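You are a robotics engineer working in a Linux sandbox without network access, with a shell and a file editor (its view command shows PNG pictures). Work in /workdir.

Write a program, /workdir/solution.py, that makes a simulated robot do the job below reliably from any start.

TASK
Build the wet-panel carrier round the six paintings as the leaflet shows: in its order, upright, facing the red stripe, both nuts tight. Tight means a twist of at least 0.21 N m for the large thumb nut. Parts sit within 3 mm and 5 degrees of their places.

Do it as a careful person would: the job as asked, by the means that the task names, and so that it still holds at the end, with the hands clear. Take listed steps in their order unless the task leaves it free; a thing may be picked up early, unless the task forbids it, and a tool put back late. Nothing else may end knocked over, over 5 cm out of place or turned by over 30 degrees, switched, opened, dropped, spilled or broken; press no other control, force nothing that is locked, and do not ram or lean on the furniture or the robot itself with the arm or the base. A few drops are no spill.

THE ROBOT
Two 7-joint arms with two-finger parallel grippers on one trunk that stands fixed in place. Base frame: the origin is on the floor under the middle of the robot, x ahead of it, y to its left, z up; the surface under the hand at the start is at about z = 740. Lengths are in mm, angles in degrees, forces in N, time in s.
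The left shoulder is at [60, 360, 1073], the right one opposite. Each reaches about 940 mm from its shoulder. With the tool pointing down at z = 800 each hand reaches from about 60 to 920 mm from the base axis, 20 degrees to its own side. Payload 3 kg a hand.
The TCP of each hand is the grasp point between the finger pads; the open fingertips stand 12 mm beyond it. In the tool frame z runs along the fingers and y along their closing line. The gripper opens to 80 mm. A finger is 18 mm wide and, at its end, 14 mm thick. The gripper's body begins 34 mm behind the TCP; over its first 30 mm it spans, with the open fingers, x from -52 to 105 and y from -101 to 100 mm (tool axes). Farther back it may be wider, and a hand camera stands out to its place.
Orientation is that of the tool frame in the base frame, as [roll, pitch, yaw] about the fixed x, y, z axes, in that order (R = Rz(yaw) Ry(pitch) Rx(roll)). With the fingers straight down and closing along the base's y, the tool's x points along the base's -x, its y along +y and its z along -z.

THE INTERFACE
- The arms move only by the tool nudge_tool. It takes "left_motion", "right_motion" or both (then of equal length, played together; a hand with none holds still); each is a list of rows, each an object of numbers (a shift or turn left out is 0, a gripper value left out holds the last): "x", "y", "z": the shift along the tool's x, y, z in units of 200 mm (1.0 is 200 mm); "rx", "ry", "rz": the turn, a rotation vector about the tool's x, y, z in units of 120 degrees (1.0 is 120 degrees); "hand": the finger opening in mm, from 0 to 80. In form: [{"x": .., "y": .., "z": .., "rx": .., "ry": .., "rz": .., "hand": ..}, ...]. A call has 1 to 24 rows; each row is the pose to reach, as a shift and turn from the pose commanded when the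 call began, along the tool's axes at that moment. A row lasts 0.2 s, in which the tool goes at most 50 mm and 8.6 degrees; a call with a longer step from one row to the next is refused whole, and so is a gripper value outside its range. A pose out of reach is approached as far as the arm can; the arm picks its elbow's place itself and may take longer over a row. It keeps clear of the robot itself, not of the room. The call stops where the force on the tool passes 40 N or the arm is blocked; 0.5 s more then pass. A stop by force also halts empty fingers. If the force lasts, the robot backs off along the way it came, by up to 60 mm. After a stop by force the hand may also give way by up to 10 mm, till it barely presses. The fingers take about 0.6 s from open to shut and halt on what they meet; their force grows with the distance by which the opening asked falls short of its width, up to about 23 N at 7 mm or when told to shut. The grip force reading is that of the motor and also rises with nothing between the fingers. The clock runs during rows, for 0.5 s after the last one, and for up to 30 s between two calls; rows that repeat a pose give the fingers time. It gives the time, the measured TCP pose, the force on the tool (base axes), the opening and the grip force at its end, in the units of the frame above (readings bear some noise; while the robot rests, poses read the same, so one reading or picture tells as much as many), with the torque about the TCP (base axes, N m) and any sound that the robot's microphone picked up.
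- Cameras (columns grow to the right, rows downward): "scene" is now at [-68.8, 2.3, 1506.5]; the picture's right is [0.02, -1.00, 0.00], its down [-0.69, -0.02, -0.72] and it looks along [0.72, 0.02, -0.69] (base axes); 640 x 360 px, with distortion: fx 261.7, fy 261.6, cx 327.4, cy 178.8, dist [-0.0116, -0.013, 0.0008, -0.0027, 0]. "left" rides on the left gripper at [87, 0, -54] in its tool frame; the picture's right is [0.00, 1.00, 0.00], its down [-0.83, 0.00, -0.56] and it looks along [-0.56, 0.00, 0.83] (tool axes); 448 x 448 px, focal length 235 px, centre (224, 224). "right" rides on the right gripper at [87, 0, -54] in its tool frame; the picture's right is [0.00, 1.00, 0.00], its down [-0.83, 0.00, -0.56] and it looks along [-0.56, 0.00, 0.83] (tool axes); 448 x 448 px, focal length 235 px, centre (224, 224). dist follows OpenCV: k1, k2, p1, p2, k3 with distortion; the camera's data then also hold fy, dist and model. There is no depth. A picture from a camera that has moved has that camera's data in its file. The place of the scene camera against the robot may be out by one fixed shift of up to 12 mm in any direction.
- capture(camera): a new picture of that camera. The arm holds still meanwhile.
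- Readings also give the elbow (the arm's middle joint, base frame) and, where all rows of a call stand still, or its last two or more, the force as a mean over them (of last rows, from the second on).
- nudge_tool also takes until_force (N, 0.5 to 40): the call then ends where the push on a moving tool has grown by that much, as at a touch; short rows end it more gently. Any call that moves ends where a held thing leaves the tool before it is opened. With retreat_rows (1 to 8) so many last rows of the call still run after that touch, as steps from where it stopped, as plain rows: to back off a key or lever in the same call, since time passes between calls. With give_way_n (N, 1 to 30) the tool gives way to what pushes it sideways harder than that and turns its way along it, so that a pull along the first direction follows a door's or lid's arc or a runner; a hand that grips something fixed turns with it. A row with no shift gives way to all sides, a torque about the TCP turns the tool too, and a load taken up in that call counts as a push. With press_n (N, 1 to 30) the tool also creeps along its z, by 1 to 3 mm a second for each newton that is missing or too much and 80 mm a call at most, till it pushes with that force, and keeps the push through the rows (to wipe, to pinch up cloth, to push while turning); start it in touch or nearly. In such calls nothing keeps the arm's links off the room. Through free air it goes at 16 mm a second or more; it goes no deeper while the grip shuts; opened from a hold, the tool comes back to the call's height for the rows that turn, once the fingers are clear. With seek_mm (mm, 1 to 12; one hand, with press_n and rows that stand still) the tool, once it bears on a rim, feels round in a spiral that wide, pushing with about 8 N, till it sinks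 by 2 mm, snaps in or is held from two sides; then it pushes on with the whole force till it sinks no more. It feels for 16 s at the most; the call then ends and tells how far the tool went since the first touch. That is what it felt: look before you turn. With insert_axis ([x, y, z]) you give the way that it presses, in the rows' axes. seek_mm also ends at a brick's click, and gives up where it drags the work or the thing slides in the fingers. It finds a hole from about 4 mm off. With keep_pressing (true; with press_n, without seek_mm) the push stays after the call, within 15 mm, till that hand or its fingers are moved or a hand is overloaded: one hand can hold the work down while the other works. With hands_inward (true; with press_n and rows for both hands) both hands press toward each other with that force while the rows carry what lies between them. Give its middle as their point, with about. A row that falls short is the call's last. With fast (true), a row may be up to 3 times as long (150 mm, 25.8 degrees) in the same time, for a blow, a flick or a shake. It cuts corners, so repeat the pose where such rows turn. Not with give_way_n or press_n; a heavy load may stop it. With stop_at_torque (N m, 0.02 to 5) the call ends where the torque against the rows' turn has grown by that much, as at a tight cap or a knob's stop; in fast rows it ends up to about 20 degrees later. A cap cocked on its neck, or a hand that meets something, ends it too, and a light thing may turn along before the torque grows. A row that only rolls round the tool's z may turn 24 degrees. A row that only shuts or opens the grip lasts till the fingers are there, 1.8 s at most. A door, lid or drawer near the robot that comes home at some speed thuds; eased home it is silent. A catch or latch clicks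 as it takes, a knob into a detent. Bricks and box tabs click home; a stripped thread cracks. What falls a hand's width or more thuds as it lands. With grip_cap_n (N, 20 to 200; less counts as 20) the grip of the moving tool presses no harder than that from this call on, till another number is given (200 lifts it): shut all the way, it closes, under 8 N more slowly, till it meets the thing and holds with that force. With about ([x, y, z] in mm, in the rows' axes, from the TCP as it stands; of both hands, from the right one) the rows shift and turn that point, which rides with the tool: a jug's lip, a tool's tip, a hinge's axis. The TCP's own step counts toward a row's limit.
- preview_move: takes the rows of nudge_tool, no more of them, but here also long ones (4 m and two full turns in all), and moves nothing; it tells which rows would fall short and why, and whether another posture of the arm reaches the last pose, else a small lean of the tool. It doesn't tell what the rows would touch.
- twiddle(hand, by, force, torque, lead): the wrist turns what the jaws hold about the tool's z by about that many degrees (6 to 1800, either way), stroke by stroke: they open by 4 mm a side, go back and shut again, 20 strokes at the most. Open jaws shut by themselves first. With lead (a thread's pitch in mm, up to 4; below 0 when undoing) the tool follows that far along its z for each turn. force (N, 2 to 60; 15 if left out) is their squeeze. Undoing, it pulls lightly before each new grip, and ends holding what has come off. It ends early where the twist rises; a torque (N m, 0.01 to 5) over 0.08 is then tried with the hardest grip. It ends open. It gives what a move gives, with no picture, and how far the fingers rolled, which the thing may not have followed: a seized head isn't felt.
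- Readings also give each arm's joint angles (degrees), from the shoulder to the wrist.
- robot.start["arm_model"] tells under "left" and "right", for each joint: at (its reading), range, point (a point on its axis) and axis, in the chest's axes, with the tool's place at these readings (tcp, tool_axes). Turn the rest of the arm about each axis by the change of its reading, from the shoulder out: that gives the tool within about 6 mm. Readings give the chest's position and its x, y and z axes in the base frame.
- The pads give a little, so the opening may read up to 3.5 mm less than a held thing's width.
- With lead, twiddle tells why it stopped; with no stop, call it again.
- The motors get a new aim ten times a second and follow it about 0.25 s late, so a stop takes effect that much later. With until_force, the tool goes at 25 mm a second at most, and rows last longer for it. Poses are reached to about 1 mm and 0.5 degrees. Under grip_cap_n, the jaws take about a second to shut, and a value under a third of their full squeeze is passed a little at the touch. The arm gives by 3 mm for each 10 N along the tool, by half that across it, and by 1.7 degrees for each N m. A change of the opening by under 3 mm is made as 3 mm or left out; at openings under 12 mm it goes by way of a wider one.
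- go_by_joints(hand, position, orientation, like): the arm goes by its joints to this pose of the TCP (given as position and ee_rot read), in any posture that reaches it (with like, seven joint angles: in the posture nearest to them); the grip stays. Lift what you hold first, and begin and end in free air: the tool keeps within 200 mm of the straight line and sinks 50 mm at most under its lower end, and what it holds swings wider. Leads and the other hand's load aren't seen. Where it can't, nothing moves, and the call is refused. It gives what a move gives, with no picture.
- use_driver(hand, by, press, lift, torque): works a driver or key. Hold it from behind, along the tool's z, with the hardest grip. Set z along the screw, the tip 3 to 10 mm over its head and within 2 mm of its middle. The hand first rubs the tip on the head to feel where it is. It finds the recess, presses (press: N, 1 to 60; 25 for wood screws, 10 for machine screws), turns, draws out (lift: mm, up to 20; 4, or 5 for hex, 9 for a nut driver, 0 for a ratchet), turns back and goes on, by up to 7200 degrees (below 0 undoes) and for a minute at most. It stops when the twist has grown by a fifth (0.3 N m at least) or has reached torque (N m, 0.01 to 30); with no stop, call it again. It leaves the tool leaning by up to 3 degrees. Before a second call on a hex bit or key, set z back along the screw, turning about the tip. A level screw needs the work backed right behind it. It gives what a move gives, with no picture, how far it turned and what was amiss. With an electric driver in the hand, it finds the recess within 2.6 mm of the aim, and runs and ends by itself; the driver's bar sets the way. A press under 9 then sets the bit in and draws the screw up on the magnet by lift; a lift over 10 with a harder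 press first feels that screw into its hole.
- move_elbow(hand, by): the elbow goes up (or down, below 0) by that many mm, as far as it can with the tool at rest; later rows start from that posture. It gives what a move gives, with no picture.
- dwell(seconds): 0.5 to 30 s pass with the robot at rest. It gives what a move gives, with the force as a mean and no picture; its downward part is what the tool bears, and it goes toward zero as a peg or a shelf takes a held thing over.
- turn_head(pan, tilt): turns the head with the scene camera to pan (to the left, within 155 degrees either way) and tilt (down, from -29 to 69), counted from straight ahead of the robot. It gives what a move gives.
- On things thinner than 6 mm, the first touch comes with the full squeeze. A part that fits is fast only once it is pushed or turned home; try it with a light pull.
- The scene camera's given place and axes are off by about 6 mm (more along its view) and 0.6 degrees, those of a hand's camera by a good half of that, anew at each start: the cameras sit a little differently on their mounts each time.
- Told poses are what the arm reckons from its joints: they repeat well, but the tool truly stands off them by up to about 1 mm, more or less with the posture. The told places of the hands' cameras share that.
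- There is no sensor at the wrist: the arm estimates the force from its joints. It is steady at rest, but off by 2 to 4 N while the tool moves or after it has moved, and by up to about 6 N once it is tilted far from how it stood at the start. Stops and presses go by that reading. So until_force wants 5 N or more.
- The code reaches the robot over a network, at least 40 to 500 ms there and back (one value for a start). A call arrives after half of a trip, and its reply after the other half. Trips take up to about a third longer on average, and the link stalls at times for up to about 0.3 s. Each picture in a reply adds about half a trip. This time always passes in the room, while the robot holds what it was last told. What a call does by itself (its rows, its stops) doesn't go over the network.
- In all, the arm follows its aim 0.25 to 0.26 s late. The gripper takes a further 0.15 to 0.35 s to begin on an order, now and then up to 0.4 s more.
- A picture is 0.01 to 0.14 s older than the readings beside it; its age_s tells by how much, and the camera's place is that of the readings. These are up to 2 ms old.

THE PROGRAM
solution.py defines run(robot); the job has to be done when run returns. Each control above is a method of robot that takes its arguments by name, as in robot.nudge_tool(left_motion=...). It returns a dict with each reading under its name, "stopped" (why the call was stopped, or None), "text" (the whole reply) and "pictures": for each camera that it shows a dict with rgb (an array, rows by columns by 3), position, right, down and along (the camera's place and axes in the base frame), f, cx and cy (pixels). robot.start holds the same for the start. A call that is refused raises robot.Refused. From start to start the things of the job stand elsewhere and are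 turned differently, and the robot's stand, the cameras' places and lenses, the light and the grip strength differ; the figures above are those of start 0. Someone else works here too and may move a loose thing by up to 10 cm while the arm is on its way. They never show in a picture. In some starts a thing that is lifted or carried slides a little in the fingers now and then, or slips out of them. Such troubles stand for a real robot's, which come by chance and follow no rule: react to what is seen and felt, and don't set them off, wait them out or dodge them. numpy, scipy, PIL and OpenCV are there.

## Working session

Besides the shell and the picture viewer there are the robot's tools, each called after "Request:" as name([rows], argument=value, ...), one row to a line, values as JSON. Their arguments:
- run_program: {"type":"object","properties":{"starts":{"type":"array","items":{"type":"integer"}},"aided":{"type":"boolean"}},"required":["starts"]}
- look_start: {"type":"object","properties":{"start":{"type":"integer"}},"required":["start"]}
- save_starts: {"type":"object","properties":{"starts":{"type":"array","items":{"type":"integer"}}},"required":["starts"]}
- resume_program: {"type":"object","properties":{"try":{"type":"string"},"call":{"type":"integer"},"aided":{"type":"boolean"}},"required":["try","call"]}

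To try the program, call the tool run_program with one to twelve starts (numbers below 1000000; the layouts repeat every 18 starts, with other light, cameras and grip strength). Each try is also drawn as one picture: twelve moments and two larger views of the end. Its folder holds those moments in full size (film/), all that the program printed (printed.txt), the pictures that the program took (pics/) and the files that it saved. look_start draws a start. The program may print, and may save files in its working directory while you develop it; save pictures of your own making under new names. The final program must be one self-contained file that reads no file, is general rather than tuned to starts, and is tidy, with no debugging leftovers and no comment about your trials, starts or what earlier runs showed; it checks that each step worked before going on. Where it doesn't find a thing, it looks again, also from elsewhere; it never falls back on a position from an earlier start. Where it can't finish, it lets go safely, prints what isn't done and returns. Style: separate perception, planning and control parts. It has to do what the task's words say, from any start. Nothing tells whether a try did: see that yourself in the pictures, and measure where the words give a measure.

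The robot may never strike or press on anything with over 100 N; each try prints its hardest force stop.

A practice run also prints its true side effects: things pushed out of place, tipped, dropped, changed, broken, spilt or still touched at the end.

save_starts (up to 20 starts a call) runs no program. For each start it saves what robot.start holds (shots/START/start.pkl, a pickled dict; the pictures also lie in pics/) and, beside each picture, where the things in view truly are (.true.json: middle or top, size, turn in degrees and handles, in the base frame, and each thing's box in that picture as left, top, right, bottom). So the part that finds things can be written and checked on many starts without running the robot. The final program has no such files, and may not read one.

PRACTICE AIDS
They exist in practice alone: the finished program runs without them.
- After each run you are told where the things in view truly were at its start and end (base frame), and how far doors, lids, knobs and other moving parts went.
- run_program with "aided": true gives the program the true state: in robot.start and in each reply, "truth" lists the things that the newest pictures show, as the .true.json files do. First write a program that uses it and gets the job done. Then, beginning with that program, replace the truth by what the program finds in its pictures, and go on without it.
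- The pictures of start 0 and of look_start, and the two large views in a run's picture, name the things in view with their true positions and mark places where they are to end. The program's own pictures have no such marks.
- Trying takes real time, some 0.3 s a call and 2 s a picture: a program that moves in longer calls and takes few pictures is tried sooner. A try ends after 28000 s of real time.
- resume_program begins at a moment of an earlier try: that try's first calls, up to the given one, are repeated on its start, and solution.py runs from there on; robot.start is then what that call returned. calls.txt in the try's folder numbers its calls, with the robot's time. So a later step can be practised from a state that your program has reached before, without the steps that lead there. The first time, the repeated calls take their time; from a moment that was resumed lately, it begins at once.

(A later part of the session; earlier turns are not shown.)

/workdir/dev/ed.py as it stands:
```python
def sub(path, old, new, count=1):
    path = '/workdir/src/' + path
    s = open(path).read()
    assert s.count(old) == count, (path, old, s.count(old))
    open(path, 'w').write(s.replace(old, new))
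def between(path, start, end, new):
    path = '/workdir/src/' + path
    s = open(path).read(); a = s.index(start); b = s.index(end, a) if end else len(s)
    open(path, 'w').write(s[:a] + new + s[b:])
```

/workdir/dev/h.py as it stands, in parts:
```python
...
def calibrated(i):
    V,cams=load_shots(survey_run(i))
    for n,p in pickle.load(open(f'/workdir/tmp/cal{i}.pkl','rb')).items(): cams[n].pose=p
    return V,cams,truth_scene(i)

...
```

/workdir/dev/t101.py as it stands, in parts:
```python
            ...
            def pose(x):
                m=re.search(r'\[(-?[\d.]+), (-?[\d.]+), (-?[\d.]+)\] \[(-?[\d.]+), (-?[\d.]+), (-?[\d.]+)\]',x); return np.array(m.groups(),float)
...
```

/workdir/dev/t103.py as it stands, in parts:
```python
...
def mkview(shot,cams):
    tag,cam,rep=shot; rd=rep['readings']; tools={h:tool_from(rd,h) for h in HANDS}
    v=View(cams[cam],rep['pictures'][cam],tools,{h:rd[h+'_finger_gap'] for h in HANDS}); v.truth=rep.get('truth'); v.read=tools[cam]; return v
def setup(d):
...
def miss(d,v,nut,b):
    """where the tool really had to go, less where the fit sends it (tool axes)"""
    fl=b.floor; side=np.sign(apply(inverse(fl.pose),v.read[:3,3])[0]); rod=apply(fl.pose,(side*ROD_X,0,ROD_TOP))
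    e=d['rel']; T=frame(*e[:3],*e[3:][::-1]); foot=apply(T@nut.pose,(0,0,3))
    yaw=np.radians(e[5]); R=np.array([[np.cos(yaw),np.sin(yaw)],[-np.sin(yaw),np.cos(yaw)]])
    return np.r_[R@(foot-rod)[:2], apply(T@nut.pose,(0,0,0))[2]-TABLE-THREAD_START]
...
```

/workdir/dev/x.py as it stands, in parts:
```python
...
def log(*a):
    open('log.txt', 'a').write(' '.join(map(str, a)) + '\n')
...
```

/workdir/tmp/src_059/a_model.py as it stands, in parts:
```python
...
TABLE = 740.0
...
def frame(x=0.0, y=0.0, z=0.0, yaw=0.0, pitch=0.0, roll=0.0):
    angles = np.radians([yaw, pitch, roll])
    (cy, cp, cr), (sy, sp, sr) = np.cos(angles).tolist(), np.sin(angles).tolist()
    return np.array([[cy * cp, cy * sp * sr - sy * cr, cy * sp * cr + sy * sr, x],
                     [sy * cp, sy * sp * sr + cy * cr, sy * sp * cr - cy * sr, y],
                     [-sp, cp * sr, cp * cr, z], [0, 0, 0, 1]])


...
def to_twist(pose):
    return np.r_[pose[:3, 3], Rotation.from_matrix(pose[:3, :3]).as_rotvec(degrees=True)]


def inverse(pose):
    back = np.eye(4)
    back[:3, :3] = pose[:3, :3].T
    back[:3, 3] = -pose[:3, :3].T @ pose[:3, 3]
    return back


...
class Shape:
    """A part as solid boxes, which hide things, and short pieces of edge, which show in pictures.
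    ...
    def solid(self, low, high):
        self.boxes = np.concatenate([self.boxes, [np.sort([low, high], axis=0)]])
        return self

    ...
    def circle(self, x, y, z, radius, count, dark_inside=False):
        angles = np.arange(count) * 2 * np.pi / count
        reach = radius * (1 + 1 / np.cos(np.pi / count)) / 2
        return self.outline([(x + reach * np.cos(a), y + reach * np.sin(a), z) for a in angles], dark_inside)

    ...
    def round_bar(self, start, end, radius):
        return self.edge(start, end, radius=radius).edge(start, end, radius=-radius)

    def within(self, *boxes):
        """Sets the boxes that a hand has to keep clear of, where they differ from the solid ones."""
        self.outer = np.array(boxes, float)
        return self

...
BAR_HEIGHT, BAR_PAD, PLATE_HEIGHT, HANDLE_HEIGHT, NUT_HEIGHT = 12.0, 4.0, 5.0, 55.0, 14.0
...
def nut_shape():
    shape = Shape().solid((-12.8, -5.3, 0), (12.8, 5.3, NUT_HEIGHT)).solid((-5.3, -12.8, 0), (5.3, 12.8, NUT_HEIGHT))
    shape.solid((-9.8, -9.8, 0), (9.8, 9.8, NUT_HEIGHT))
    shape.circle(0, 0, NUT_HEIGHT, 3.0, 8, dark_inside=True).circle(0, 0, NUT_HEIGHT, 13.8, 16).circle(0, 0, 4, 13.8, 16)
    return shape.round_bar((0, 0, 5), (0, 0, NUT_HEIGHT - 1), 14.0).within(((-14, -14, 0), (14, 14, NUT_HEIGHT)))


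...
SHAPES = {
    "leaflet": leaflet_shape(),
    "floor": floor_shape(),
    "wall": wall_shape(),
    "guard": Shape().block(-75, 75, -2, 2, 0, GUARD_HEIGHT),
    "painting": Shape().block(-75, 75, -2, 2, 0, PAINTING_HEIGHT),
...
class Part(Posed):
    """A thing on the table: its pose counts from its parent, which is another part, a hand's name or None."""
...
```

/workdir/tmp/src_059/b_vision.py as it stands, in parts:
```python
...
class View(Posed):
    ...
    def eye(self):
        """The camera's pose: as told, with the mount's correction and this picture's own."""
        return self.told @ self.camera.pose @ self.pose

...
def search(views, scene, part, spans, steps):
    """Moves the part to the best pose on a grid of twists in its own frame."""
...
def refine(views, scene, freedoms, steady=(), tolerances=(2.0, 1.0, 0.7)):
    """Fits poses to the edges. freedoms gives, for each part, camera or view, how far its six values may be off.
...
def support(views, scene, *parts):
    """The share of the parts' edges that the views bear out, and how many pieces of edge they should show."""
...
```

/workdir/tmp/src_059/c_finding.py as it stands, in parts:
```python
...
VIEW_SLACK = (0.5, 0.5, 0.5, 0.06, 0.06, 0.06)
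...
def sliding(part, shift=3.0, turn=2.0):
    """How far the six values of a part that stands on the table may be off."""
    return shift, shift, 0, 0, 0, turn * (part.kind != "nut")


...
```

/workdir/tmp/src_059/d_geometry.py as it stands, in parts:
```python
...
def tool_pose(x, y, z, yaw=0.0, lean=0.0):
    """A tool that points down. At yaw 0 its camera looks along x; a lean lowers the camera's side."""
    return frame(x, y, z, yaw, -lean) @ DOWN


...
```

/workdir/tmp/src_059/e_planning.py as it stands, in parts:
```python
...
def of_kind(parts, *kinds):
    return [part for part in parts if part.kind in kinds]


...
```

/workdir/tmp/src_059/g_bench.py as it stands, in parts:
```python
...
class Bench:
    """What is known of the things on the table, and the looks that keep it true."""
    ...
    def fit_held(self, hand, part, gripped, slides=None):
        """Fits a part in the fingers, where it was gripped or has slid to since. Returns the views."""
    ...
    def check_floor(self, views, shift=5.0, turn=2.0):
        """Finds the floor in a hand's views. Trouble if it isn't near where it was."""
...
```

View /workdir/tmp/m1.png

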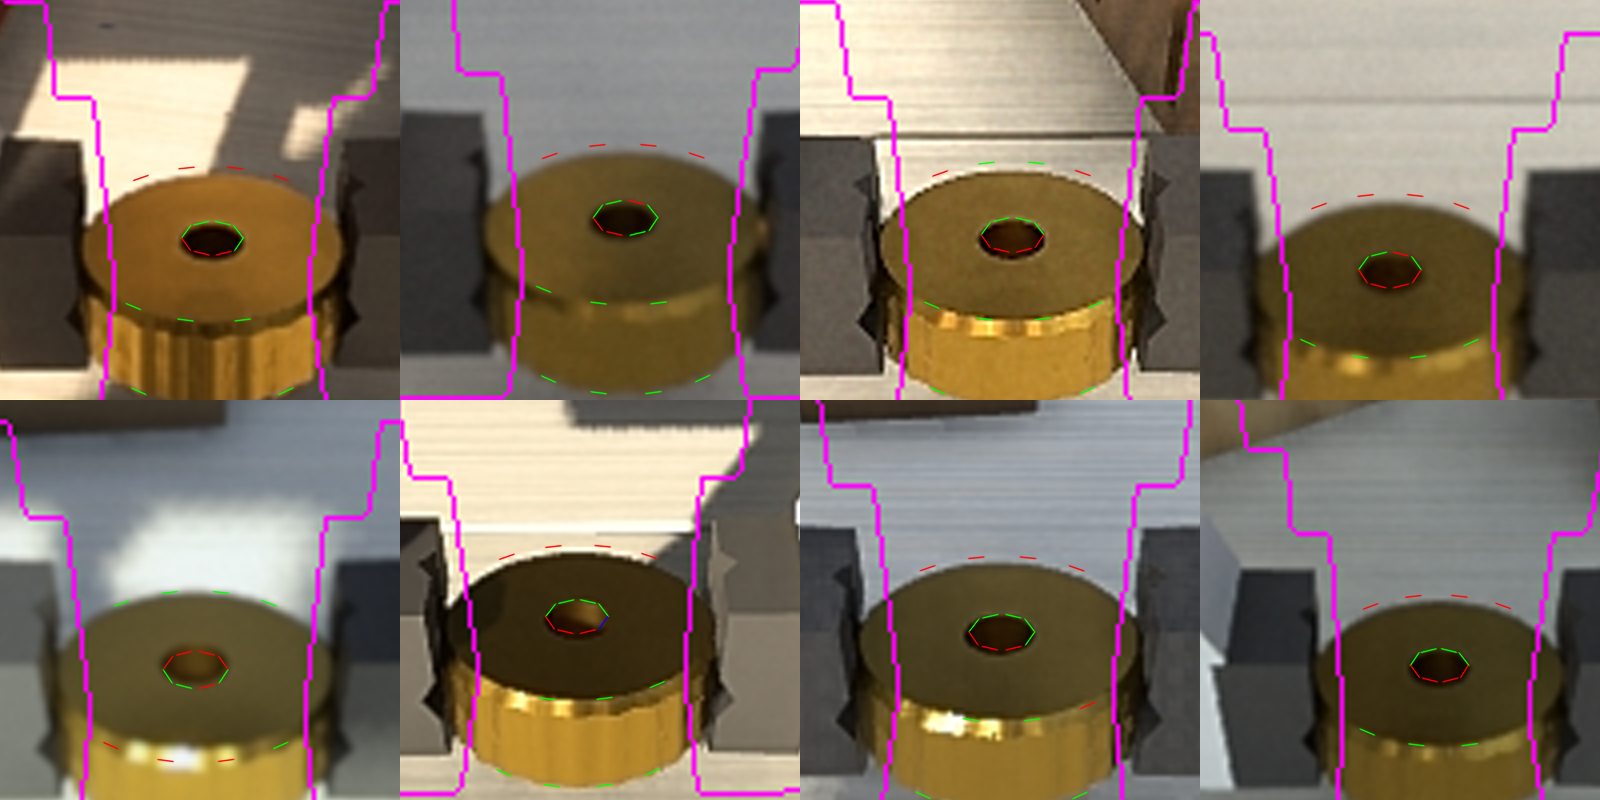

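```bash
cd /workdir; cat > dev/t107.py <<'E'
from t103 import *
def shape(r,z,rl,zl,hole):
    s = Shape().solid((-12.8, -5.3, 0), (12.8, 5.3, NUT_HEIGHT)).solid((-5.3, -12.8, 0), (5.3, 12.8, NUT_HEIGHT))
    s.solid((-9.8, -9.8, 0), (9.8, 9.8, NUT_HEIGHT))
    if r<13.7:
        s=Shape().solid((-11.9,-4.9,0),(11.9,4.9,14)).solid((-4.9,-11.9,0),(4.9,11.9,14)).solid((-9.1,-9.1,0),(9.1,9.1,14))
    s.circle(0, 0, NUT_HEIGHT, hole, 8, dark_inside=True).circle(0, 0, z, r, 16).circle(0, 0, zl, rl, 16)
    return s.round_bar((0, 0, 5), (0, 0, NUT_HEIGHT - 1), 14.0).within(((-14, -14, 0), (14, 14, NUT_HEIGHT)))
VAR=[(13.8,14,13.8,4,3.0),(12.95,14,13.8,4.8,3.2),(13.15,14,13.8,4.8,3.2),(13.35,14,13.8,4.6,3.2)]
SV=[calibrated(i) for i in (0,3,6,9,12,15)]
for var in VAR:
    SHAPES['nut']=shape(*var); hand=[]; tab=[]; sur=[]
    for d in D:
        v,sc,nut,b,g=setup(d); cams={v.camera.name:v.camera}; nut=Part('nut',g,nut.parent)
        if d['before'][1] not in cams or d['table'][1] not in cams: continue
        v=mkview(d['before'],cams); t=mkview(d['table'],cams)
        if abs(v.read[2,2])<.999 or t.gaps[nut.parent]<35: continue
        G=nut.pose=inverse(tool_pose(0,0,14,0,0)); refine([v],[nut],{nut:(.8,.3,.4,.1,1,0)},tolerances=(2.5,1.5,1)); s1=support([v],[nut],nut)[0]; a=to_twist(nut.pose@inverse(G))
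        for _ in range(3): refine([v],[nut],{nut:(5,.3,5,.1,5,0)},tolerances=(1.5,1))
        f=to_twist(nut.pose@inverse(G)); hand.append((s1,support([v],[nut],nut)[0],a[0],a[2],a[4],f[0],f[2],f[4]))
        T=[x for x in t.truth or [] if 'nut' in x['name']]
        if T:
            c=np.array(min(T,key=lambda x:np.linalg.norm(x['centre']-t.read[:3,3]))['centre']); n=Part('nut',frame(c[0],c[1],TABLE)); search([t],[n],n,sliding(n,4,0),(1,)*6); refine([t],[n],{n:sliding(n)})
            tab.append((support([t],[n],n)[0],*(t.read[:2,:2].T@(n.pose[:2,3]-c[:2]))))
    for V,cams,sc in SV:
        for n in of_kind(sc,'nut'):
            n=Part('nut',n.pose); refine(V,[n]+[p for p in sc if p.kind!='nut'],{n:sliding(n)}); sur.append(support(V,[n]+[p for p in sc if p.kind!='nut'],n)[0])
    print(var,'\n hand',np.median(hand,0),np.std(hand,0),'\n table',np.mean(tab,0),np.std(tab,0),np.min(tab,0)[0],'survey',np.mean(sur).round(2),np.min(sur).round(2),flush=True)
E
cd dev; python t107.py
```

```text
(13.8, 14, 13.8, 4, 3.0) 
 hand [ 0.76  0.87 -0.09  0.41  1.75 -1.71  1.64  1.56] [0.09 0.06 0.36 0.24 0.59 1.08 0.86 0.96] 
 table [ 0.73 -0.43  0.16] [0.04 0.69 0.69] 0.601628489511046 survey 0.8 0.71
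(12.95, 14, 13.8, 4.8, 3.2) 
 hand [ 0.94  0.96  0.51  0.15  0.03  0.9  -0.04  0.17] [0.06 0.04 0.48 0.25 0.4  0.8  0.75 0.36] 
 table [ 0.82 -0.19  0.22] [0.05 0.63 0.67] 0.6744922105444894 survey 0.84 0.78
(13.15, 14, 13.8, 4.8, 3.2) 
 hand [ 0.93  0.95  0.51  0.15  0.51  1.15 -0.18  0.89] [0.06 0.04 0.49 0.24 0.41 0.77 0.74 0.35] 
 table [ 0.81 -0.24  0.21] [0.06 0.63 0.67] 0.7026444492515304 survey 0.84 0.78
(13.35, 14, 13.8, 4.6, 3.2) 
 hand [0.93 0.95 0.29 0.24 0.97 0.49 0.22 1.21] [0.06 0.04 0.47 0.25 0.4  0.8  0.75 0.36] 
 table [ 0.79 -0.29  0.2 ] [0.06 0.63 0.69] 0.6926452263932441 survey 0.83 0.75
```

```bash
cd /workdir/dev; python - <<'E'
from ed import *
sub('a_model.py','shape.circle(0, 0, NUT_HEIGHT, 3.0, 8, dark_inside=True).circle(0, 0, NUT_HEIGHT, 13.8, 16).circle(0, 0, 4, 13.8, 16)','shape.circle(0, 0, NUT_HEIGHT, 3.2, 8, dark_inside=True).circle(0, 0, NUT_HEIGHT, 13.0, 16).circle(0, 0, 4.8, 13.8, 16)')
E
cat > t108.py <<'E'
from t103 import *
res={}
for d in D:
    v,sc,nut,b,g=setup(d); fl=b.floor; hand=nut.parent; keep={p:p.pose for p in sc}
    if abs(v.read[2,2])<.998: continue
    v0=mkview(d['before'],{v.camera.name:v.camera}); row=[]
    for name,held,play in (('old',(.3,.1,.5,.1,1,0),0),('x',(.7,.2,.35,.1,.7,0),0),('xplay',(.7,.2,.35,.1,.7,0),1),('xpan',(.7,.2,.35,.1,.7,0),2)):
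        for p in sc: p.pose=keep[p]
        v.pose=np.eye(4); Bench.HELD['nut']=held; G=inverse(tool_pose(0,0,14,0,0))
        b.arms.picture=lambda h:v0; b.fit_held(hand,nut,G); b.arms.picture=lambda h:v; b.fit_held(hand,nut,nut.pose); b.check_floor([v])
        fr={nut:held,fl:sliding(fl,1.5,.7),v:VIEW_SLACK,**{w:b.SEATED_WALL for w in of_kind(sc,'wall')}}
        if play: fr.update({p:(.7,.7,0.1,0,0,.4) for p in of_kind(sc,'bar','handle')})
        if play>1: fr.update({p:(.8,.6,0,0,0,.3) for p in of_kind(sc,'painting','guard')})
        refine([v],sc,fr,tolerances=(2.5,1.5,1.0,.7)); m=miss(d,v,nut,b); res.setdefault(name,[]).append(m); row.append(m)
    if np.abs(row[1]).max()>1.5: print(d['run'],np.round(row[1],1),np.round(row[3],1),to_twist(nut.pose@inverse(G)).round(1))
for n,r in res.items(): r=np.array(r); print(n,len(r),'mean',r.mean(0),'std',r.std(0),'worst',np.abs(r).max(0))
E
python t108.py
```

```text
048_start111 [1.2 0.7 1.7] [1.1 0.1 1.7] [-0.1 -0.  -0.1 -0.   0.1 -0. ]
048_start115 [ 2.  -0.4 -0.3] [ 1.3 -0.4 -0.1] [ 0.8 -0.   0.3 -0.   0.1  0. ]
048_start123 [ 2.1 -0.3 -0.7] [ 1.3 -0.5 -0.6] [ 0.7  0.1  0.4 -0.   0.3  0. ]
048_start125 [-1.4  1.5 -0.3] [-1.8  1.1 -0.3] [ 0.7  0.1  0.1 -0.  -0.  -0. ]
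054_start142 [ 3.7 -0.1  1.4] [2.7 0.3 1.4] [ 0.4 -0.   0.4  0.   0.6 -0. ]
054_start145 [ 2.   0.1 -0.4] [ 2.1  0.2 -0.4] [0.5 0.1 0.1 0.  0.1 0. ]
054_start146 [ 2.   1.3 -0.2] [ 1.6  1.1 -0.2] [0.8 0.  0.2 0.  0.  0. ]
054_start148 [ 1.7 -0.2 -0.5] [ 1.1  0.1 -0.4] [ 0.7 -0.   0.2  0.  -0.1 -0. ]
056_start156 [ 2.2 -0.5  1.4] [ 1.2 -0.6  1.7] [ 0.6 -0.   0.3 -0.   0.3 -0. ]
056_start157 [ 1.8  1.  -0.8] [ 1.5  1.  -0.8] [ 0.2  0.   0.2 -0.   0.4  0. ]
056_start161 [ 2.3  0.6 -0.1] [ 1.4  0.7 -0. ] [ 0.1  0.   0.2 -0.   0.3  0. ]
059_start158 [ 3.6 -1.   4.4] [ 3.8 -0.5  4.4] [ 4.3  0.1 -4.5  0.   0.4  0. ]
old 60 mean [ 0.35 -0.05 -0.25] std [1.13 0.59 0.93] worst [4.2  1.53 4.49]
x 60 mean [ 0.79 -0.06 -0.01] std [0.95 0.59 0.81] worst [3.66 1.52 4.38]
xplay 60 mean [ 0.45 -0.06  0.01] std [0.93 0.55 0.81] worst [3.77 1.3  4.36]
xpan 60 mean [ 0.4  -0.08  0.04] std [0.94 0.55 0.81] worst [3.77 1.5  4.36]
```

```bash
cd /workdir; cat > dev/t109.py <<'E'
import glob,re,sys,numpy as np,collections
R=collections.defaultdict(list)
for f in sorted(sum([glob.glob(f'/workdir/runs/{int(r):03d}_*/log.txt') for r in sys.argv[1:]],[])):
    if '056_start158' in f: continue
    for l in open(f):
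        m=re.match(r'N h[eo]ld (?:\w+ )?(\w+) k (\d+) \[(.*?)\] \[(.*?)\] T d\[(.*?)\]',l)
        if m: R[m[1]].append((int(m[2]),*map(float,m[3].split()),*map(float,m[4].split()),*map(float,m[5].split())))
for k,r in R.items():
    r=np.array(r); s=r[:,0]>0; e=np.linalg.norm(r[:,6:9],axis=1)
    print('%-9s n %4d share %.2f (p5 %.2f) err med %.1f p95 %.1f | slid %3d err med %.1f, over 3 mm: %d'%(k,len(r),np.median(r[~s,1]),np.percentile(r[~s,1],5),np.median(e[~s]),np.percentile(e[~s],95),s.sum(),np.median(e[s]) if s.any() else 0,(e[s]>3).sum()))
E
python dev/t109.py 54 56 59
```

```text
nut       n  109 share 0.79 (p5 0.61) err med 1.2 p95 3.2 | slid  18 err med 3.2, over 3 mm: 9
wall      n  180 share 0.83 (p5 0.68) err med 1.0 p95 2.1 | slid   3 err med 0.8, over 3 mm: 0
guard     n  267 share 0.85 (p5 0.61) err med 0.7 p95 1.7 | slid  29 err med 0.6, over 3 mm: 0
painting  n  530 share 0.90 (p5 0.60) err med 0.9 p95 1.9 | slid   6 err med 4.1, over 3 mm: 4
bar       n  121 share 0.85 (p5 0.72) err med 0.9 p95 2.0 | slid   5 err med 1.4, over 3 mm: 0
handle    n  101 share 0.92 (p5 0.84) err med 2.0 p95 3.4 | slid   8 err med 2.1, over 3 mm: 3
```

```bash
cd /workdir; sed -n 60,160p src/e_planning.py
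```

```text
def empty_room(hand, parts, front=None):
    return Room(hand, parts, PARK, {name: 80.0 for name in HANDS}, front)


def strain(room, poses, opening, enough=12.0):
    """The cost of coming near the limits of reach and room at these poses; infinite beyond them."""
    reach = min(reach_left(room.hand, pose) for pose in poses)
    if reach < 4:
        return np.inf
    spare = min(room.spare(pose, opening, loaded=False) for pose in poses)
    return np.inf if spare < 2 else (max(24 - reach, 0) / 10) ** 2 + (max(enough - spare, 0) / 5) ** 2


def backed(tool):
    """The pose from which a hand looks before it takes a thing, and to which it draws back afterwards."""
    return raised(tool @ frame(z=-25), 35)


def taking_poses(pose, grip, kind):
    tool = pose @ grip.pose
    return [tool, tool @ frame(z=-25), raised(tool @ frame(z=-25), 17), raised(tool, HANDLING[kind].lift + 15)]


def seating_strain(room, kind, grip, floor, seat):
    """The cost of bringing a part to its seat with a grip."""
    handling = HANDLING[kind]
    if floor is None:
        return strain(room, taking_poses(seat, grip, kind), handling.release)
    tool = floor @ seat @ (middle_grip(grip) if kind == "guard" else grip).pose
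    return strain(room, [raised(tool, height) for height in (handling.drop, handling.entry)], handling.release, 4.0)


def choose(parts, part, seats, floor=None, moved=None):
    """The best hand, grip and seat for a part. The seats count from the floor's pose, or else lie on the table.

    moved is a holder that goes along with the part.
    """
    best = Choice(np.inf, None, part, None, None)
    for hand in HANDS:
        room = empty_room(hand, [thing for thing in parts if not thing.rides_on(moved or part)])
        bias = np.linalg.norm(part.world()[:3, 3] - shoulder(hand)) / 2000
        for grip in GRIPS[part.kind]:
            if grip.cost + bias >= best.cost:
                break
            cost = grip.cost + bias + strain(room, taking_poses(part.world(), grip, part.kind), HANDLING[part.kind].opening)
            for seat in seats:
                total = cost + seating_strain(room, part.kind, grip, floor, seat) if cost < best.cost else np.inf
                if total < best.cost:
                    best = Choice(total, hand, part, grip, seat)
    return best


def of_kind(parts, *kinds):
    return [part for part in parts if part.kind in kinds]


def floor_of(parts):
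    return of_kind(parts, "floor")[0]


def open_steps(parts):
    """The leaflet's steps that are still to do: the parts that are left for each, and its empty places."""
    floor = floor_of(parts)
    for name, places in LEAFLET:
        named = [part for part in parts if part.name == name]
        empty = [seats for seats in places
                 if not any(part.parent is floor and np.linalg.norm((part.pose - seats[0])[:2, 3]) < 8 for part in named)]
        if empty:
            yield [part for part in named if part.parent is not floor], empty


def pairing(parts, left, places):
    """The cheapest way to share out the places of a step among the parts that are left for it."""
    floor = floor_of(parts).pose
    ways = [[choose(parts, part, seats, floor) for part, seats in zip(order, places)] for order in itertools.permutations(left)]
    return min(ways, key=lambda choices: sum(min(choice.cost, 1000) for choice in choices))


def next_choice(parts, left, places):
    return min(pairing(parts, left, places), key=lambda choice: choice.cost)


def turning_choice(parts, side):
    """The cost, the hand and the yaw on the floor about which it can turn a nut to and fro."""
    floor, answers = floor_of(parts).pose, []
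    for hand, yaw in itertools.product(HANDS, (0, 180)):
        poses = [floor @ tool_pose(side * ROD_X, 0, NUT_SEAT + 20, yaw + turn) for turn in (-SWING, 0, SWING)]
        answers.append((strain(empty_room(hand, of_kind(parts, "leaflet")), poses, 38)
                        - min(reach_left(hand, pose) for pose in poses) / 2000, hand, yaw))
    return min(answers)


def rehearse(parts):
    """Puts the walls and panels among these parts in their places. Returns the cost, and the hand's boxes at the grips."""
    total, boxes = sum(turning_choice(parts, side)[0] for side in (-1, 1)), []
    while total < np.inf:
        left, places = next(open_steps(parts), ([], []))
        if not left or left[0].kind in SMALL:
            break
        choice = next_choice(parts, left, places)
```

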